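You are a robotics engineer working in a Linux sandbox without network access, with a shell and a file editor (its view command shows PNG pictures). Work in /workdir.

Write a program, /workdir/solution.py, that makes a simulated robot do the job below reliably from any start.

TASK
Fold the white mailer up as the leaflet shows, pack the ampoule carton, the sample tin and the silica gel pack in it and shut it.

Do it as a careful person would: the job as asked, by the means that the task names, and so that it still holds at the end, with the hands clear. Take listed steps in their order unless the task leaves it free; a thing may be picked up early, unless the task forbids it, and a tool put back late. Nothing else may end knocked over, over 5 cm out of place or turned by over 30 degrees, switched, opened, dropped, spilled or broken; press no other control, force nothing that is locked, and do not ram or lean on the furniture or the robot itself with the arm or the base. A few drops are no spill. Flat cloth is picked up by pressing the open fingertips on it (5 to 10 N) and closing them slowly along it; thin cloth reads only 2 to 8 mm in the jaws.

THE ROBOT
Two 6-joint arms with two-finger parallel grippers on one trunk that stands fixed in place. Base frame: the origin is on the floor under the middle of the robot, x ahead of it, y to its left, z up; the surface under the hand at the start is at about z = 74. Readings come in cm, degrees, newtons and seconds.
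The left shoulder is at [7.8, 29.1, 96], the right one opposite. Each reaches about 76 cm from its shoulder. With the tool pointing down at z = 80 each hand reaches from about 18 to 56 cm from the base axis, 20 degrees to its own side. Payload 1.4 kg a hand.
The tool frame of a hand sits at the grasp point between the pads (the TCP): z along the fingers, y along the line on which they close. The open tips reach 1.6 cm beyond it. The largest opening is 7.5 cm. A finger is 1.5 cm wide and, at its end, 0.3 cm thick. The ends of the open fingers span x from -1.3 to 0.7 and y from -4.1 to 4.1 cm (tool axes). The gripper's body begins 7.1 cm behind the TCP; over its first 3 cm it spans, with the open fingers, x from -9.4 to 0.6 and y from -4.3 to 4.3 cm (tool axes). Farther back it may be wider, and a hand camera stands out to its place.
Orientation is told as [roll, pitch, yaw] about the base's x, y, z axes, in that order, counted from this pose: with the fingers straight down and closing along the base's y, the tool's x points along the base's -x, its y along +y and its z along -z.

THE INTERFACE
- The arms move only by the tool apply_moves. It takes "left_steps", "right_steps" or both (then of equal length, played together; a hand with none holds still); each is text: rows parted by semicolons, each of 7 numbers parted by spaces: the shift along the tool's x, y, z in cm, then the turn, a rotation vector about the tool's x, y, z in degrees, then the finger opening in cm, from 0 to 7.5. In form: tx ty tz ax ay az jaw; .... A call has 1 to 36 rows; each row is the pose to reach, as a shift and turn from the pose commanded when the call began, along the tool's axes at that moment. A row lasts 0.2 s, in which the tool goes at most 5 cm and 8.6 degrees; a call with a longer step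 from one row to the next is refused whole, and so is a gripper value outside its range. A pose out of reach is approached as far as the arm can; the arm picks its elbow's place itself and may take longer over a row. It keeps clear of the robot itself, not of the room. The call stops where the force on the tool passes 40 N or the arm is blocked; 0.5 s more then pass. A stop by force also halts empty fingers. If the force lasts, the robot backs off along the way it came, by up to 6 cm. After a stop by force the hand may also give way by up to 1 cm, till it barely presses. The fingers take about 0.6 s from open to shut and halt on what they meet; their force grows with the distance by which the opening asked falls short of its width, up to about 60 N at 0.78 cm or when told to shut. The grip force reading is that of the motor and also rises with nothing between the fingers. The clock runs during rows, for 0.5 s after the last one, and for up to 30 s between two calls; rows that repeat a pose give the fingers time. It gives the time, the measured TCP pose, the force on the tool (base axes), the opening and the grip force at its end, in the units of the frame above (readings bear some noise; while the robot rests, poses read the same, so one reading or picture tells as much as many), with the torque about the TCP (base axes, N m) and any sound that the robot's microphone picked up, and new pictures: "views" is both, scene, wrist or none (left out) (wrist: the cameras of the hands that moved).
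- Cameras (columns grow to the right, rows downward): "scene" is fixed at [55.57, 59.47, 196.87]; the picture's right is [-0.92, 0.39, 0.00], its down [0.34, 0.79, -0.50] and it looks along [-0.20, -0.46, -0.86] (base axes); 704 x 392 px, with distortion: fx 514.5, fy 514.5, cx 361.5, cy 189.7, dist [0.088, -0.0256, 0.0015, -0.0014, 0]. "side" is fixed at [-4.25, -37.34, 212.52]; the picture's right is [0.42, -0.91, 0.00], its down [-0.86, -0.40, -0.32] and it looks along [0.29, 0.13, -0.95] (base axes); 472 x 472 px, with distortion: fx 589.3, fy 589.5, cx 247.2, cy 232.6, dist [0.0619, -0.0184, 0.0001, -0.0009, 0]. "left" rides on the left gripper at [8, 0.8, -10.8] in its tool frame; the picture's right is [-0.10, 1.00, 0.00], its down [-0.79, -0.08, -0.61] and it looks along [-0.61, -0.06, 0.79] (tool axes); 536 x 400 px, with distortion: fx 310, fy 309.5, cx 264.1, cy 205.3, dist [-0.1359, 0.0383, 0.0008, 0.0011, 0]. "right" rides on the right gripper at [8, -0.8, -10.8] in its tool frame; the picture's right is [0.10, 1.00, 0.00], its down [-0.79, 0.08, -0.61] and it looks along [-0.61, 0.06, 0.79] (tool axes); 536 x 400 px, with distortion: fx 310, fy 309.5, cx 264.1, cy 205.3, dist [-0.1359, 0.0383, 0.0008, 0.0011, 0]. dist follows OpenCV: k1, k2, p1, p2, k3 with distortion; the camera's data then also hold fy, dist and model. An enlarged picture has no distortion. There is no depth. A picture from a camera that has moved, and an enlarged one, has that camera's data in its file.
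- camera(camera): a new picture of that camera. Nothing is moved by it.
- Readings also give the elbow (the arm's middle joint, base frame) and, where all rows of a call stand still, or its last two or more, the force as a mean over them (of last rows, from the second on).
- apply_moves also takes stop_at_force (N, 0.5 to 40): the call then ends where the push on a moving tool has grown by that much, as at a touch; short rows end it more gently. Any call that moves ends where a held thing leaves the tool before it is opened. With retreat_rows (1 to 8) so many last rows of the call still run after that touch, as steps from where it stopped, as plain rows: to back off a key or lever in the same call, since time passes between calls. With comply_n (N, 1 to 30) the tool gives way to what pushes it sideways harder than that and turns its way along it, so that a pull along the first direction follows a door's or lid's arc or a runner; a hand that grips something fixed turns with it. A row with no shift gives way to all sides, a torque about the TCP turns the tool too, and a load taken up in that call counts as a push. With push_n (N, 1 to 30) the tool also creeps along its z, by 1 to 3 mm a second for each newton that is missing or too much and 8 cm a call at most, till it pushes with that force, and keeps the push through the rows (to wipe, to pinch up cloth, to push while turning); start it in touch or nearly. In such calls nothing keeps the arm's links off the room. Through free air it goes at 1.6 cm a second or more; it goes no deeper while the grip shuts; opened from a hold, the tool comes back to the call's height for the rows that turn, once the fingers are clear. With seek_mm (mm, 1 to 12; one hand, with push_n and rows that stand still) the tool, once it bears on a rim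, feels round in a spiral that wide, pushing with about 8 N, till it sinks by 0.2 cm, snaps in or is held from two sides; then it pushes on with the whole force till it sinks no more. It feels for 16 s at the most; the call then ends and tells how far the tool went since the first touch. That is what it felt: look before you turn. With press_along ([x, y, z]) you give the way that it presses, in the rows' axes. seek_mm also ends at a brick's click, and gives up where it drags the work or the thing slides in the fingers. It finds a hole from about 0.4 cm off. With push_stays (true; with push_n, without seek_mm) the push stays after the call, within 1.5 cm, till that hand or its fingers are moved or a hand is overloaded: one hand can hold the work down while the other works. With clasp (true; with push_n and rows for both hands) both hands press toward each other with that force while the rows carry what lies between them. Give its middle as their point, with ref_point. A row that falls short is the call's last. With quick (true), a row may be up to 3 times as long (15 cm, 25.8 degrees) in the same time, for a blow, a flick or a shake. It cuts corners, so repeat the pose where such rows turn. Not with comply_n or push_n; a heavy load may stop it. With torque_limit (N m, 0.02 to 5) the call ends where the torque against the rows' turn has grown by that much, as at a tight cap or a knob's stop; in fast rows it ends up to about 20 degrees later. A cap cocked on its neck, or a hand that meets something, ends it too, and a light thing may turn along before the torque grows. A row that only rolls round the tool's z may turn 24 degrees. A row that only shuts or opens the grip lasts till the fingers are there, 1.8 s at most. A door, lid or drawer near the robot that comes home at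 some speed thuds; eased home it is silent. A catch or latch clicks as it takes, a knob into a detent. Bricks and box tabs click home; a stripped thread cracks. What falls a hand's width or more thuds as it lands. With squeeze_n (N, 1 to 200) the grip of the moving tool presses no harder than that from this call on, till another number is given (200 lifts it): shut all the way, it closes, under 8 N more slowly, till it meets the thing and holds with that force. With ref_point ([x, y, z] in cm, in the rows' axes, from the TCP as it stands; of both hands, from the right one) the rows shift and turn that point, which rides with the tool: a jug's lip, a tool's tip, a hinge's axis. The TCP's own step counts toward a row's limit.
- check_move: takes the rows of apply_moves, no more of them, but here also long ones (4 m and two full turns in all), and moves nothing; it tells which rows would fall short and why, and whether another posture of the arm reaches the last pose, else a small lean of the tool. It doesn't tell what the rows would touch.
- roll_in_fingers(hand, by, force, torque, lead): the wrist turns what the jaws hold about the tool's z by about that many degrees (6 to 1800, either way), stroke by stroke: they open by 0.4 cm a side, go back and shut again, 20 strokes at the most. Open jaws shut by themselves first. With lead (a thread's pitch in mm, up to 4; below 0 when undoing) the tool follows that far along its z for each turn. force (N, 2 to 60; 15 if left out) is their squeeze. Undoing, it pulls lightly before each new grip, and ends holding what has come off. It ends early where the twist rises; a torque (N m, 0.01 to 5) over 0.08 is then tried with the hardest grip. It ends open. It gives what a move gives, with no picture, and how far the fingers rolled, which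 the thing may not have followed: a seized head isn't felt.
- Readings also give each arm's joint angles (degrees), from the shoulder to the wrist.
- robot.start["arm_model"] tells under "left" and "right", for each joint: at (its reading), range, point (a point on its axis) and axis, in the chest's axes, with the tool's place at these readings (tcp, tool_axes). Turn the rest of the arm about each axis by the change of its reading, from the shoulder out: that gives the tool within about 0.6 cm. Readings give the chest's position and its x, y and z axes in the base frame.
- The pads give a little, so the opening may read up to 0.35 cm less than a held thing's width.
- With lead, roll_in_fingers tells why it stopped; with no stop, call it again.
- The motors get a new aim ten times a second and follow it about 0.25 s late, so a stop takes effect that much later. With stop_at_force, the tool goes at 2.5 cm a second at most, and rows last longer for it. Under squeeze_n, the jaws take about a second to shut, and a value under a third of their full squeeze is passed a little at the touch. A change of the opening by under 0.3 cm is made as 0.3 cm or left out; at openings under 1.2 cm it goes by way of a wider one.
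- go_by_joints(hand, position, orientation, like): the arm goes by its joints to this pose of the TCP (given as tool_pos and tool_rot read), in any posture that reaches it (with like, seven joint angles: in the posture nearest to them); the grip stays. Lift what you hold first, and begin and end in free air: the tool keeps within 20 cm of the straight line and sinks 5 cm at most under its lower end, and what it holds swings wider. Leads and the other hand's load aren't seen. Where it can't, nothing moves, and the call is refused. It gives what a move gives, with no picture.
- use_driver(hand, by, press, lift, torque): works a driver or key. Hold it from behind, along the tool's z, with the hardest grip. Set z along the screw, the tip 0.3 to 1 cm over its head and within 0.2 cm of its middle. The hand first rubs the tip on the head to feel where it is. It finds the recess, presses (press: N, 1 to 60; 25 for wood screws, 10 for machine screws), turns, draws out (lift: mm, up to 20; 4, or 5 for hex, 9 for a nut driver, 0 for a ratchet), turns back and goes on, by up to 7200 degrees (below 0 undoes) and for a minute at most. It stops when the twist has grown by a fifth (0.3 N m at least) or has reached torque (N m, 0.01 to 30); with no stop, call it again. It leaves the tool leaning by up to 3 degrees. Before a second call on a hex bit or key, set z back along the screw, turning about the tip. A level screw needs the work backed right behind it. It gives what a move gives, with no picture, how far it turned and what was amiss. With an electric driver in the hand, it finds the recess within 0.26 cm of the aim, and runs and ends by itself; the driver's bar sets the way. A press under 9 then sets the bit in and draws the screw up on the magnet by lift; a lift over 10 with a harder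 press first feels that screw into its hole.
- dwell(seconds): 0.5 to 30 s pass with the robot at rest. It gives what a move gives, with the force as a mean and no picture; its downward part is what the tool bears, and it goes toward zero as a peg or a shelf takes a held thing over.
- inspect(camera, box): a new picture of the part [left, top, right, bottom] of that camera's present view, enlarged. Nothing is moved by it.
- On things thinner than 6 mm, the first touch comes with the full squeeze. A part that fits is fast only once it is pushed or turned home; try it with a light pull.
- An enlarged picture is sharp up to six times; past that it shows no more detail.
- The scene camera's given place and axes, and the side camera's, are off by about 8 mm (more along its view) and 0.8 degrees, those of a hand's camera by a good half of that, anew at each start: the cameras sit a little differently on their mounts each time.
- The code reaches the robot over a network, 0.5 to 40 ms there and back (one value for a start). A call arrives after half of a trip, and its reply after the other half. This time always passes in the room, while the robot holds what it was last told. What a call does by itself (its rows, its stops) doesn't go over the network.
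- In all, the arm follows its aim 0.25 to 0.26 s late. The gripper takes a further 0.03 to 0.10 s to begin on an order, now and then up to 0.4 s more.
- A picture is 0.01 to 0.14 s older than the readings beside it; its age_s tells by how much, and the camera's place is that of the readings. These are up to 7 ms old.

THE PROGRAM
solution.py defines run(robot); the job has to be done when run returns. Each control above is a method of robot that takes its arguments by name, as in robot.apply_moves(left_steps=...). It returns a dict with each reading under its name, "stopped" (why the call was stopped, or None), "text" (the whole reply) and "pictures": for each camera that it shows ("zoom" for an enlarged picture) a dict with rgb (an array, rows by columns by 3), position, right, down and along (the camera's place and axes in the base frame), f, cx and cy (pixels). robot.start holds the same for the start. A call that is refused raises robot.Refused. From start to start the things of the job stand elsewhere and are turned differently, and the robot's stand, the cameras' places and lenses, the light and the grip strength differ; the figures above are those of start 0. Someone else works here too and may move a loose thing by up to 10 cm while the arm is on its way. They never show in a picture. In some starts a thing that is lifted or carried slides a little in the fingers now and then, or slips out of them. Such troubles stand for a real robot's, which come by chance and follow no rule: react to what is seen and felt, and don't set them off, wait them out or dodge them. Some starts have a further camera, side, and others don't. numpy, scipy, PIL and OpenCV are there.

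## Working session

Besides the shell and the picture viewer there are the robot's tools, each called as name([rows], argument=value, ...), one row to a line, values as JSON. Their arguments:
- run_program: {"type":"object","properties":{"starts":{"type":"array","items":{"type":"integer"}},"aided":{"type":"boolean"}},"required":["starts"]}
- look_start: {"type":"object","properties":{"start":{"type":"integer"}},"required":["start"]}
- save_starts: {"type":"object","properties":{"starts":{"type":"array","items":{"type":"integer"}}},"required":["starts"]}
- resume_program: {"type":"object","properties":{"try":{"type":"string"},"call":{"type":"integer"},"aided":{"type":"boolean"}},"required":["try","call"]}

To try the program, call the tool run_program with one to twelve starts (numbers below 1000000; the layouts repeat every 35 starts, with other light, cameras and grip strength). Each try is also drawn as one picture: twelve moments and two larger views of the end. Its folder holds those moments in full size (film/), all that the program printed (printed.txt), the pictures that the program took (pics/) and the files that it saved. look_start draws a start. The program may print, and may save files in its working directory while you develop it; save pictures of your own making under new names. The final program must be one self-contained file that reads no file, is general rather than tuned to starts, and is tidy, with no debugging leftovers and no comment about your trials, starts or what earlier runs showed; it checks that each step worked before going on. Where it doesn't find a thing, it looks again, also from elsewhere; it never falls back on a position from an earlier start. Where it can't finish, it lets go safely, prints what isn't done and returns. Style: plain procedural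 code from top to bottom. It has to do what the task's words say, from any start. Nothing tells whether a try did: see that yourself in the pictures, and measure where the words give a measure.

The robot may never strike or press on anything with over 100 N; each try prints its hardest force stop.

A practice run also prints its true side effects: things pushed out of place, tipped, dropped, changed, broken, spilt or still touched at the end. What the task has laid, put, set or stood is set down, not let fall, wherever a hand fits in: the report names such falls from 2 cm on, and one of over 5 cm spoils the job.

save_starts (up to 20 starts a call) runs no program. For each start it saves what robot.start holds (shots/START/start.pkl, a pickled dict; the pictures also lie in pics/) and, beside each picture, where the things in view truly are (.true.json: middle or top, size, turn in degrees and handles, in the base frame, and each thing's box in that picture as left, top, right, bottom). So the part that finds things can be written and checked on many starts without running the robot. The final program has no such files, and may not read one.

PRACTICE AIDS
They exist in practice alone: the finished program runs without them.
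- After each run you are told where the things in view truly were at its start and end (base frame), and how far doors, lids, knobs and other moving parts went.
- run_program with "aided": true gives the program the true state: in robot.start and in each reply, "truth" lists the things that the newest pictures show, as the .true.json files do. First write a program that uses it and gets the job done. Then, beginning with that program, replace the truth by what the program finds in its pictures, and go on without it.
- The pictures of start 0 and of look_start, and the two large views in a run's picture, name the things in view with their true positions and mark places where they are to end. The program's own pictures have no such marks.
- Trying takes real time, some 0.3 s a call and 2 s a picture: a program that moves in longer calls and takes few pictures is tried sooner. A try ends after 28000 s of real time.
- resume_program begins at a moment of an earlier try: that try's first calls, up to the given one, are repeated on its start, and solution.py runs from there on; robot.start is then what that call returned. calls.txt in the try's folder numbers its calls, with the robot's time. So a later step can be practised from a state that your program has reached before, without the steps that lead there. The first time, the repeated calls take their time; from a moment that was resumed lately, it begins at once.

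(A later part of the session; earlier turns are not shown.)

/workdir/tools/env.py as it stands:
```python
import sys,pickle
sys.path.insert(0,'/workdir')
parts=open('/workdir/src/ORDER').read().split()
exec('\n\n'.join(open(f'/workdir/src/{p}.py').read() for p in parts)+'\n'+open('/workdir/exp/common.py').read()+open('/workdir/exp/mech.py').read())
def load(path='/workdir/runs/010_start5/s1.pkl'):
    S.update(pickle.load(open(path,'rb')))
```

```bash
cd /workdir && cat tmp/o.py; python3 - <<'E'
import json,glob
for k in range(35):
    T={}
    for f in glob.glob(f'shots/{k}/pics/*.true.json'):
        for t in json.load(open(f)):T[t['name']]=t
    g=lambda n:('%5.1f %5.1f %4.0f'%(*T[n]['centre'][:2],T[n]['yaw']) if n in T else ' '*16)
    print('%2d'%k,'|'.join(g(n) for n in('white mailer','ampoule carton','sample tin','silica gel pack')),len(glob.glob(f'shots/{k}/pics/*.png')),T['white mailer']['size'] if 'white mailer' in T else'',[T[n]['size'] for n in('ampoule carton','sample tin','silica gel pack') if n in T][0:1],[n for n in T if 'mailer' not in n and n not in('ampoule carton','sample tin','silica gel pack')])
E
```

```text
exec(open('/workdir/tools/env.py').read());import json
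k=2.2;xs=np.arange(90,5,-1/k);ys=np.arange(60,-60,-1/k)
G=np.stack([*np.meshgrid(xs,ys,indexing='ij'),np.full((len(xs),len(ys)),74.)],-1)
tiles=[]
for s in range(35):
    st=pickle.load(open(f'/workdir/shots/{s}/start.pkl','rb'));S['error']={}
    sh=shot_of('scene',st['pictures']['scene']);px,ins=project(sh,G)
    im=cv2.remap(np.ascontiguousarray(sh['rgb']),px[...,0].astype('f4'),px[...,1].astype('f4'),1)*ins[...,None]
    im=np.ascontiguousarray(im.astype('u1'))
    P=lambda x,y:(int((60-y)*k),int((90-x)*k))
    for p in PANELS.values(): cv2.polylines(im,[np.array([P(40+y,-x) for x,y in p[3]])],True,(0,0,255),1)
    for t in json.load(open(f'/workdir/shots/{s}/pics/000_scene.true.json'))['things']:
        if 'mailer' not in t['name']: cv2.circle(im,P(*t['centre'][:2]),6,(0,255,0),1)
    cv2.putText(im,str(s),(3,14),0,.5,(255,255,0),1);tiles.append(im)
tiles.append(tiles[0]*0)
cv2.imwrite('/workdir/tmp/m.png',np.vstack([np.hstack(tiles[i:i+6]) for i in range(0,36,6)])[...,::-1])Traceback (most recent call last):
  File "<stdin>", line 5, in <module>
TypeError: string indices must be integers, not 'str'
```

```bash
cd /workdir && python3 - <<'E'
import json,glob
for k in range(35):
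    T={}
    for f in glob.glob(f'shots/{k}/pics/*.true.json'):
        for t in json.load(open(f))['things']:T[t['name']]=t
    g=lambda n:('%5.1f %5.1f %4.0f'%(*T[n]['centre'][:2],T[n]['yaw']) if n in T else ' '*16)
    print('%2d'%k,'|'.join(g(n) for n in('white mailer','ampoule carton','sample tin','silica gel pack')),len(glob.glob(f'shots/{k}/pics/*.png')),T['white mailer']['size'],T['white mailer']['centre'][2],[n for n in T if 'mailer' not in n and n not in('ampoule carton','sample tin','silica gel pack')])
E
python3 tmp/o.py
```

```text
 0  37.6   0.4 -152| 34.7  27.9 -133| 55.9  26.4   60| 29.2 -33.9  155 4 [18.6, 11.8, 0.3] 74.1 []
 1  36.1 -10.2  -78| 46.9  23.2   -1| 59.8  26.1 -101| 54.1 -26.4  -64 4 [18.6, 11.8, 0.3] 74.1 []
 2  41.6 -16.5  -97| 41.0  29.3  174| 33.6  12.2  120| 49.9 -41.7  112 4 [18.6, 11.8, 0.3] 74.1 []
 3  40.8   3.2 -106| 58.6  25.2   49| 36.6  25.4  -91| 53.1 -31.8  -75 4 [18.6, 11.8, 0.3] 74.1 []
 4  31.0  14.0  -98| 34.2  42.7 -104| 55.2  39.4    9| 44.2 -21.0   21 4 [18.6, 11.8, 0.3] 74.1 []
 5  35.9  -1.4  -77| 27.2  26.9    8| 35.2  38.1  -43| 27.6 -31.3   17 4 [18.6, 11.8, 0.3] 74.1 []
 6  33.2   6.2 -159| 25.1  27.0  -23| 52.0  25.6 -148| 26.7 -29.8 -104 4 [18.6, 11.8, 0.3] 74.1 []
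 7  30.2  10.3 -104| 54.9  26.9  107| 40.1  41.5  130| 33.8 -24.9   64 4 [18.6, 11.8, 0.3] 74.1 []
 8  42.6  -8.8  -71| 59.3  24.4   74| 45.1  20.1  -27| 44.2 -42.7  162 4 [18.6, 11.8, 0.3] 74.1 []
 9  36.5  11.2 -101| 66.8  21.1  -53| 44.6  40.7 -179| 34.1 -19.3  119 4 [18.6, 11.8, 0.3] 74.1 []
10  46.7 -12.4  138| 44.2  25.3  -15| 53.2  15.8  -66| 50.9 -43.1   45 4 [18.6, 11.8, 0.3] 74.1 []
11  40.5   8.2 -119| 25.6  27.2   30| 42.7  32.8   59| 31.4 -31.3  -13 4 [18.6, 11.8, 0.3] 74.1 []
12  28.0  -6.7 -107| 41.6  30.7  -13| 53.1  16.3  -75| 28.1 -46.6   58 4 [18.6, 11.8, 0.3] 74.1 []
13  55.9  -1.7  132| 34.7  20.3   37| 48.8  30.4 -175| 41.3 -37.9  -25 4 [18.6, 11.8, 0.3] 74.1 []
14  39.9   5.2 -103| 31.9  33.5  -79| 47.5  35.1  150| 46.1 -19.6  163 4 [18.6, 11.8, 0.3] 74.1 []
15  39.4  -7.2 -108| 36.9  23.5  -46| 48.9  21.9  163| 41.5 -35.3   13 4 [18.6, 11.8, 0.3] 74.1 []
16  30.8   1.6 -105| 38.5  41.9 -137| 28.8  34.2   52| 27.1 -41.6 -128 4 [18.6, 11.8, 0.3] 74.1 []
17  35.9   9.6  -84| 22.9  36.8 -123| 34.4  42.9 -160| 31.1 -20.4  106 4 [18.6, 11.8, 0.3] 74.1 []
18  44.6  10.8  -44| 34.4  35.0   19| 24.2  39.6 -129| 38.6 -30.9  120 4 [18.6, 11.8, 0.3] 74.1 []
19  40.1   6.0  -89| 29.4  35.9    7| 58.5  27.0 -166| 37.7 -22.4   93 4 [18.6, 11.8, 0.3] 74.1 []
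20  36.0  -1.7  149| 27.8  20.6   22| 45.9  20.2  -93| 35.0 -31.9  157 4 [18.6, 11.8, 0.3] 74.1 []
21  46.1   1.4   28| 38.2  35.8  -10| 63.6  22.6  141| 41.7 -36.0   -7 4 [18.6, 11.8, 0.3] 74.1 []
22  41.7  -3.8   -9| 28.4  24.5 -159| 62.3  19.4   90| 47.0 -31.9   42 4 [18.6, 11.8, 0.3] 74.1 []
23  32.7   8.3 -109| 23.2  37.1  159| 49.4  26.6 -179| 28.9 -28.5 -111 4 [18.6, 11.8, 0.3] 74.1 []
24  41.4   3.8 -105| 27.5  23.3   64| 39.7  32.9   85| 31.6 -25.7  -51 4 [18.6, 11.8, 0.3] 74.1 []
25  46.9 -21.2   24| 39.9  20.7  -72| 61.3  12.8 -176| 45.4 -44.6 -121 4 [18.6, 11.8, 0.3] 74.1 []
26  46.9   3.5  129| 41.1  31.4   99| 26.4  19.1 -116| 36.7 -42.8   26 4 [18.6, 11.8, 0.3] 74.1 []
27  33.8   6.8  -85| 51.8  35.3  169| 43.4  26.5  -92| 32.3 -23.1  -67 4 [18.6, 11.8, 0.3] 74.1 []
28  31.4   2.5  -76| 46.4  31.9   29| 26.0  43.7   58| 29.6 -37.2  -76 4 [18.6, 11.8, 0.3] 74.1 []
29  38.7  -4.4  -44| 35.1  46.0  -86| 29.4  21.6 -115| 39.0 -30.4 -142 4 [18.6, 11.8, 0.3] 74.1 []
30  37.3   1.3  -44| 36.6  30.4   97| 49.7  31.8   -8| 27.9 -23.0   62 4 [18.6, 11.8, 0.3] 74.1 []
31  44.2   3.8 -101| 26.9  33.2  -34| 49.0  33.1  151| 26.3 -10.4  -43 4 [18.6, 11.8, 0.3] 74.1 []
32  46.0  14.5  -62| 37.4  48.8  -89| 53.5  40.1   93| 43.2 -20.6  103 4 [18.6, 11.8, 0.3] 74.1 []
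33  42.4  -9.6  -77| 39.5  29.0  124| 34.0  19.9  -68| 50.1 -42.6  103 4 [18.6, 11.8, 0.3] 74.1 []
34  30.7  -6.6 -102| 58.4   9.2  164| 50.8  27.5  -59| 34.2 -35.2    8 4 [18.6, 11.8, 0.3] 74.1 []
```

View /workdir/tmp/m.png

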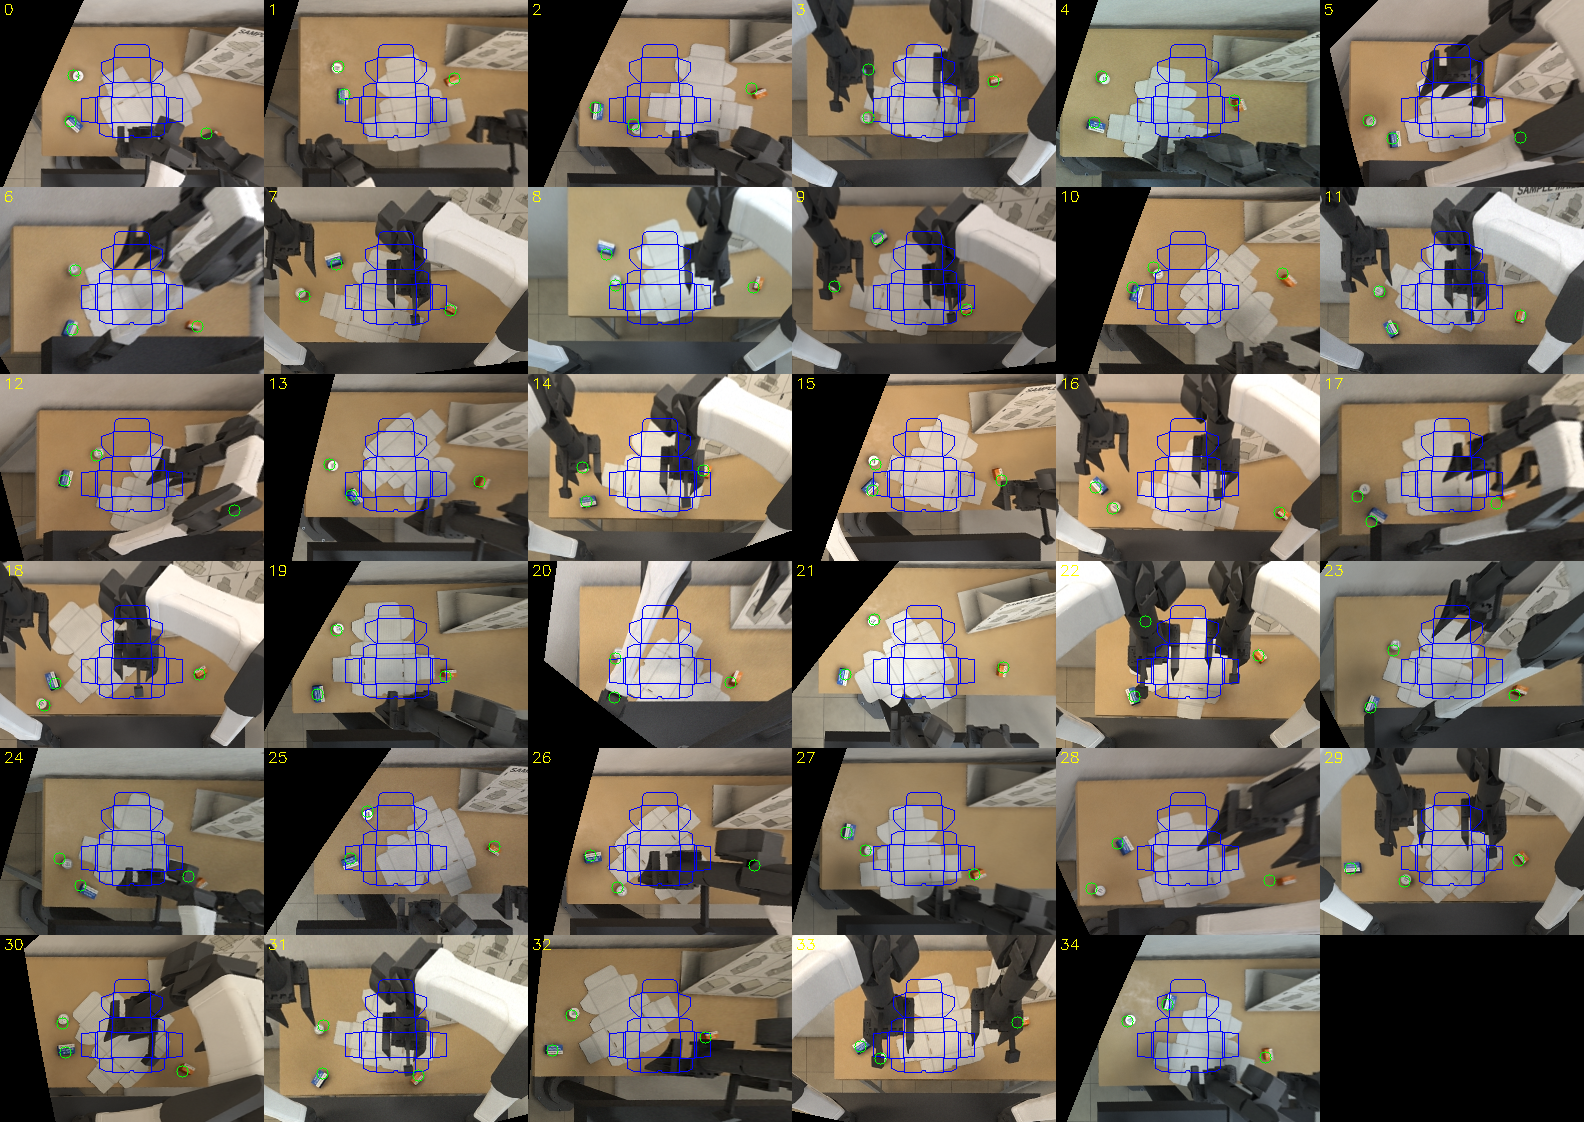

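```bash
cd /workdir && wc -l src/*.py exp/common.py exp/mech.py && cat build.py
```

```text
  197 src/arm.py
  119 src/calib.py
   48 src/head.py
   59 src/model.py
   82 src/touch.py
   79 src/vision.py
   94 exp/common.py
  219 exp/mech.py
  897 total
import sys,pickle,base64
# build.py exp/file.py [state.pkl]   or   build.py final
parts=open('src/ORDER').read().split()
txt='\n\n'.join(open(f'src/{p}.py').read() for p in parts)
if sys.argv[1]=='final': txt+='\n\n'+open('src/main.py').read()
else:
    txt+='\n\n'+open('exp/common.py').read()+open('exp/mech.py').read()
    if len(sys.argv)>2:
        txt+='\nSTATE=%r\ndef restore(robot):\n    import base64\n    S.update(pickle.loads(base64.b64decode(STATE)));S.update(robot=robot,reply=robot.start);S.setdefault("meant",{})\n'%base64.b64encode(open(sys.argv[2],'rb').read())
    txt+='\n\n'+open(sys.argv[1]).read()
open('solution.py','w').write(txt)
compile(txt,'solution.py','exec')
```

```bash
cd /workdir && cat src/head.py src/model.py src/arm.py
```

```text
"""Fold the white mailer, pack the carton, the tin and the gel pack in it and shut it.

Lengths are in cm and angles in degrees unless a name says otherwise."""
import cv2
import numpy as np
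from scipy.ndimage import map_coordinates
from scipy.optimize import least_squares
from scipy.spatial.transform import Rotation

HANDS = ("left", "right")
S = {}


class Trouble(Exception):
    """A step did not work and cannot be made good."""


def turn(axis, degrees):
    """The rotation about a unit axis."""
    x, y, z = axis
    k = np.array([[0, -z, y], [z, 0, -x], [-y, x, 0.0]])
    a = np.radians(degrees)
    return np.eye(3) + np.sin(a) * k + (1 - np.cos(a)) * (k @ k)


def from_vector(degrees):
    size = np.linalg.norm(degrees)
    return turn(np.asarray(degrees) / size, size) if size > 1e-12 else np.eye(3)


def to_vector(rot):
    return np.degrees(Rotation.from_matrix(rot).as_rotvec())


def unit(v):
    v = np.asarray(v, float)
    return v / np.linalg.norm(v, axis=-1, keepdims=True)


def wrap(degrees):
    return (degrees + 180) % 360 - 180


def cross(a, b):
    return a[..., [1, 2, 0]] * b[..., [2, 0, 1]] - a[..., [2, 0, 1]] * b[..., [1, 2, 0]]


X, Y, Z = np.eye(3)
# ---------------------------------------------------------------- the mailer's shape
TABLE = 74.0
CARD = 0.25


def mirrored(outline):
    return [(-x, y) for x, y in outline]


def flipped(outline):
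    return [(x, -y) for x, y in outline]


def make_panels():
    """Name -> (parent, point on the crease, crease direction, outline), all as on the flat blank.

    x runs to the mailer's right and y toward its lid. A positive angle folds a panel up."""
    ear = [(9.0, 6.15), (14.2, 6.25), (14.55, 6.65), (14.55, 10.6), (12.05, 12.0), (9.0, 12.25)]
    wall = [(9.32, -6.05), (15.83, -6.05), (15.83, 6.05), (9.32, 6.05)]
    top = [(15.83, -5.7), (16.5, -5.7), (16.5, 5.7), (15.83, 5.7)]
    inner = [(16.5, -5.68), (22.92, -5.37), (22.92, 5.37), (16.5, 5.68)]
    wing = [(8.21, 12.65), (9.8, 13.1), (11.2, 14.1), (12.6, 15.7), (13.88, 17.7), (13.88, 21.45), (8.21, 23.4)]
    tuck = [(7.83, 23.84), (7.83, 27.8), (7.25, 29.1), (5.9, 29.7)]
    notch = [(1.0, -12.42), (0.7, -11.7), (0.0, -11.42), (-0.7, -11.7), (-1.0, -12.42)]
    panels = {
        "base": (None, (0, -5.9), (1, 0), [(-9.32, -5.9), (9.32, -5.9), (9.32, 5.9), (-9.32, 5.9)]),
        "front": ("base", (0, -5.9), (-1, 0), [(-9.0, -12.42), (-9.0, -5.9), (9.0, -5.9), (9.0, -12.42)] + notch),
        "back": ("base", (0, 5.9), (1, 0), [(-9.0, 5.9), (9.0, 5.9), (9.0, 12.4), (-9.0, 12.4)]),
        "lid": ("back", (0, 12.4), (1, 0), [(-8.21, 12.4), (8.21, 12.4), (8.21, 23.84), (-8.21, 23.84)]),
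        "tuck": ("lid", (0, 23.84), (1, 0), tuck + mirrored(tuck)[::-1]),
    }
    for name, s in (("R", 1), ("L", -1)):
        side = list if s > 0 else mirrored
        panels["front ear " + name] = ("front", (9.0 * s, 0), (0, -s), side(flipped(ear)))
        panels["back ear " + name] = ("back", (9.0 * s, 0), (0, -s), side(ear))
        panels["wall " + name] = ("base", (9.32 * s, 0), (0, -s), side(wall))
        panels["top " + name] = ("wall " + name, (15.83 * s, 0), (0, -s), side(top))
        panels["inner " + name] = ("top " + name, (16.5 * s, 0), (0, -s), side(inner))
        panels["wing " + name] = ("lid", (8.21 * s, 0), (0, -s), side(wing))
    return panels


PANELS = make_panels()


def panel_frames(angles):
    """Name -> (rotation, shift) that take a panel from the flat blank to its place when the creases have these angles."""
    frames = {}
    for name, (parent, point, direction, _) in PANELS.items():
        rot, shift = frames.get(parent, (np.eye(3), np.zeros(3)))
        bend, point = turn((*direction, 0), angles.get(name, 0)), np.array([*point, CARD / 2])
        frames[name] = (rot @ bend, shift + rot @ (point - bend @ point))
    return frames


def on_panel(name, angles, x, y, off=0.0):
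    """Where a point of a panel is in the mailer's frame; off leads from the card's middle to its inner face."""
    rot, shift = panel_frames(angles)[name]
    return rot @ (x, y, CARD / 2 + off) + shift
# ---------------------------------------------------------------- the arms
JOINTS = [0, 1, 3, 4, 5, 6]
DOWN = np.diag([-1.0, 1.0, -1.0])
TIP = np.array([-0.12, 0.0, 1.6])
STIFFNESS = np.array([260, 330, 320, 22, 17, 10.0])  # of the joints, N m per radian
# What is unknown about an arm: joint zeros, sag, base shift, base tilt, camera shift, camera tilt.
ERROR_MEAN = np.r_[np.zeros(6), 0, 0.03, 0.04, 0.55, 0.15, 0, np.zeros(12)]
ERROR_SPREAD = np.r_[0.4, 0.4, 0.4, 2.5, 2.5, 2.5, 0.001, 0.05, 0.08, 0.15, 0.2, 0.001,
                     1.2, 1.2, 0.8, 0.3, 0.4, 0.1, 0.45, 0.45, 0.45, 0.45, 0.45, 0.45]


def from_rpy(rpy):
    return turn(Z, rpy[2]) @ turn(Y, rpy[1]) @ turn(X, rpy[0]) @ DOWN


def to_rpy(rot):
    return Rotation.from_matrix(rot @ DOWN).as_euler("xyz", degrees=True)


def set_up(robot):
    start = robot.start
    chest, axes = np.array(start["chest position"]), np.array(start["chest axes"]).T
    S.update(robot=robot, reply=start, arm={}, error={}, aim={}, jaw={}, meant={})
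    for hand in HANDS:
        m = start["arm_model"][hand]
        S["arm"][hand] = dict(
            at=np.array(m["at"])[JOINTS], limits=np.array(m["range"])[JOINTS],
            points=np.array(m["point"])[JOINTS] @ axes.T + chest, axes=unit(np.array(m["axis"])[JOINTS] @ axes.T),
            tcp=axes @ m["tcp"] + chest, rot=Rotation.from_matrix(axes @ np.array(m["tool_axes"]).T).as_matrix())
        S["error"][hand] = ERROR_MEAN.copy()
        S["aim"][hand] = read_pose(hand)
        S["jaw"][hand] = start[hand + "_width"]


def read_pose(hand):
    return np.array(S["reply"][hand + "_tool_pos"]), from_rpy(S["reply"][hand + "_tool_rot"])


def read_joints(hand):
    return np.array(S["reply"][hand + "_joint angles"])[JOINTS]


def chain(hand, q):
    """The TCP's place and axes, and each joint's place and axis, as the motors would read them."""
    arm = S["arm"][hand]
    rot, shift, points, axes = np.eye(3), np.zeros(3), [], []
    for point, axis, angle in zip(arm["points"], arm["axes"], q - arm["at"]):
        points.append(rot @ point + shift)
        axes.append(rot @ axis)
        rot = rot @ turn(axis, angle)
        shift = points[-1] - rot @ point
    return rot @ arm["tcp"] + shift, rot @ arm["rot"], np.array(points), np.array(axes)


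def weight_torques(hand, q):
    p, rot, points, axes = chain(hand, q)
    middles = [(points[1] + points[2]) / 2, (points[2] + points[3]) / 2, points[4], p + rot @ (-4.4, 0, -10)]
    torques = np.zeros(6)
    for middle, mass, last in zip(middles, (1.3, 1.0, 0.7, 0.8), (2, 3, 4, 6)):
        torques[:last] += (axes[:last] * cross(middle - points[:last], -0.098 * mass * Z)).sum(1)
    return torques


def true_chain(hand, q, error=None, torques=None):
    """Like chain, but where the arm truly is."""
    error = S["error"][hand] if error is None else error
    torques = weight_torques(hand, q) if torques is None else torques
    p, rot, points, axes = chain(hand, q + error[:6] + error[6:12] * torques)
    foot, tilt = S["arm"][hand]["points"][0], from_vector(error[15:18])
    shift = foot + error[12:15] - tilt @ foot
    return tilt @ p + shift, tilt @ rot, points @ tilt.T + shift, axes @ tilt.T


def solve(hand, tip, rot, q, rounds=30):
    """The joint readings that truly bring the fingertips to a pose, and by how much they miss it.

    Near the end of the reach the attitude gives way before the place does."""
    low, high = (S["arm"][hand]["limits"] + (2, -2)).T
    low[2] = 12
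    for weight in (20, 4):
        for _ in range(rounds):
            p, now, points, axes = true_chain(hand, q)
            p = p + now @ TIP
            miss = np.r_[tip - p, np.radians(weight * to_vector(rot @ now.T))]
            if np.linalg.norm(miss) < 0.01:
                return q, 0.0
            jac = np.vstack([cross(axes, p - points).T, weight * axes.T])
            for _ in range(2):
                step = np.degrees(np.linalg.solve(jac.T @ jac + (0.5 + miss @ miss) * np.eye(6), jac.T @ miss))
                jac[:, ((q <= low) & (step < 0)) | ((q >= high) & (step > 0))] = 0
            q = np.clip(q + step * min(1, 25 / max(np.abs(step).max(), 1e-9)), low, high)
    return q, np.linalg.norm(miss)


def tip_pose(hand):
    """Where the middle between the fingertips truly is, and the tool's axes."""
    q = read_joints(hand)
    p, rot = true_chain(hand, q)[:2]
    p = p + read_pose(hand)[0] - chain(hand, q)[0]
    return p + rot @ TIP, rot


def aimed_pose(hand):
    """The true pose that the arm was last told to take, and the joint readings that go with it."""
    p, rot = S["aim"][hand]
    q = read_joints(hand)
    for _ in range(4):
        now, now_rot, points, axes = chain(hand, q)
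        jac = np.vstack([cross(axes, now - points).T, 20 * axes.T])
        miss = np.r_[p - now, np.radians(20 * to_vector(rot @ now_rot.T))]
        q = q + np.degrees(np.linalg.solve(jac.T @ jac + 0.5 * np.eye(6), jac.T @ miss))
    p, rot = true_chain(hand, q)[:2]
    return p + rot @ TIP, rot, q


def send(rows, **options):
    """Play rows of (TCP place, axes, opening) as the motors read them, for one hand or both."""
    count = len(next(iter(rows.values())))
    for hand in rows:
        S["meant"].pop(hand, None)
    for first in range(0, count, 36):
        steps = {}
        for hand, poses in rows.items():
            p0, rot0 = S["aim"][hand]
            steps[hand + "_steps"] = ";".join(
                " ".join("%.3f" % v for v in (*(rot0.T @ (p - p0)), *to_vector(rot0.T @ rot), np.clip(jaw, 0, 7.5)))
                for p, rot, jaw in poses[first:first + 36])
        S["reply"] = S["robot"].apply_moves(**steps, **options)
        short = [hand for hand in rows if hand + " hand out of reach" in S["reply"]["text"]]
        for hand, poses in rows.items():
            p, rot, S["jaw"][hand] = poses[first:first + 36][-1]
            S["aim"][hand] = read_pose(hand) if S["reply"]["stopped"] or hand in short else (p, rot)
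        if S["reply"]["stopped"]:
            S["aim"], S["meant"] = {hand: read_pose(hand) for hand in HANDS}, {}
        if S["reply"]["stopped"] or short:
            print("!!", S["reply"]["stopped"], [l for l in S["reply"]["text"].split("\n") if "out of reach" in l])
            if S.get("strict") and "stop_at_force" not in options:
                raise Trouble("stopped")
            return False
    return True


def move(paths, step=2.5, **options):
    """Take the fingertips through true poses (tip, axes, opening[, push in N]), at most step cm in a row.

    paths holds one list of poses for each hand that moves; the lists are played together.
    A push is made by aiming the soft joints beyond the pose."""
    paths = {hand: [(np.asarray(pose[0], float), *pose[1:], np.zeros(3))[:4] for pose in path] for hand, path in paths.items()}
    last = {hand: meant_pose(hand) for hand in paths}
    joints = {hand: aimed_pose(hand)[2] for hand in paths}
    rows = {hand: [] for hand in paths}
    for i in range(max(map(len, paths.values()))):
        goals = {hand: path[min(i, len(path) - 1)] for hand, path in paths.items()}
        turns = {hand: to_vector(goals[hand][1] @ last[hand][1].T) for hand in paths}
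        count = max(max(np.linalg.norm(goals[hand][0] - last[hand][0]) / step,
                        np.linalg.norm(goals[hand][3] - last[hand][3]) / 5,
                        np.linalg.norm(turns[hand]) / min(7.0, 3 + 2.5 * step), 1) for hand in paths)
        count = int(np.ceil(count - 1e-6))
        for hand in paths:
            (p0, rot0, jaw0, push0), (p1, _, jaw1, push1) = last[hand], goals[hand]
            for t in np.arange(1, count + 1) / count:
                tip = p0 + t * (p1 - p0)
                q, miss = solve(hand, tip, from_vector(t * turns[hand]) @ rot0, joints[hand])
                if miss > 1.0:
                    raise Trouble("the %s hand cannot reach %s" % (hand, np.round(p1, 1)))
                joints[hand] = q
                points, axes = chain(hand, q)[2:]
                give = np.degrees(cross(axes, (tip - points) / 100) @ (push0 + t * (push1 - push0)) / STIFFNESS)
                rows[hand].append((*chain(hand, q + give)[:2], jaw0 + t * (jaw1 - jaw0)))
        last = goals
    done = send(rows, **options)
    if done:
        S["meant"].update(last)
    return done


def meant_pose(hand):
    """The last pose of the last path, or else the pose that the arm aims at."""
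    return S["meant"].get(hand) or (*aimed_pose(hand)[:2], S["jaw"][hand], np.zeros(3))


def swing(hand, tip, rot, jaw=None, **options):
    """Go through free air by turning all joints evenly."""
    q0 = aimed_pose(hand)[2]
    for roll in (q0[5], 90, -90):
        q1, miss = solve(hand, np.asarray(tip, float), rot, np.r_[q0[:5], roll])
        if miss < 0.05:
            break
    if miss > 1.0:
        raise Trouble("the %s hand cannot reach %s" % (hand, np.round(tip, 1)))
    jaw = S["jaw"][hand] if jaw is None else jaw
    for count in range(2, 200):
        poses = [S["aim"][hand]] + [chain(hand, q0 + t * (q1 - q0))[:2] for t in np.arange(1, count + 1) / count]
        if all(np.linalg.norm(b[0] - a[0]) < 4.5 and np.linalg.norm(to_vector(b[1] @ a[1].T)) < 8
               for a, b in zip(poses, poses[1:])):
            break
    return send({hand: [(p, r, jaw) for p, r in poses[1:]]}, **options)
```

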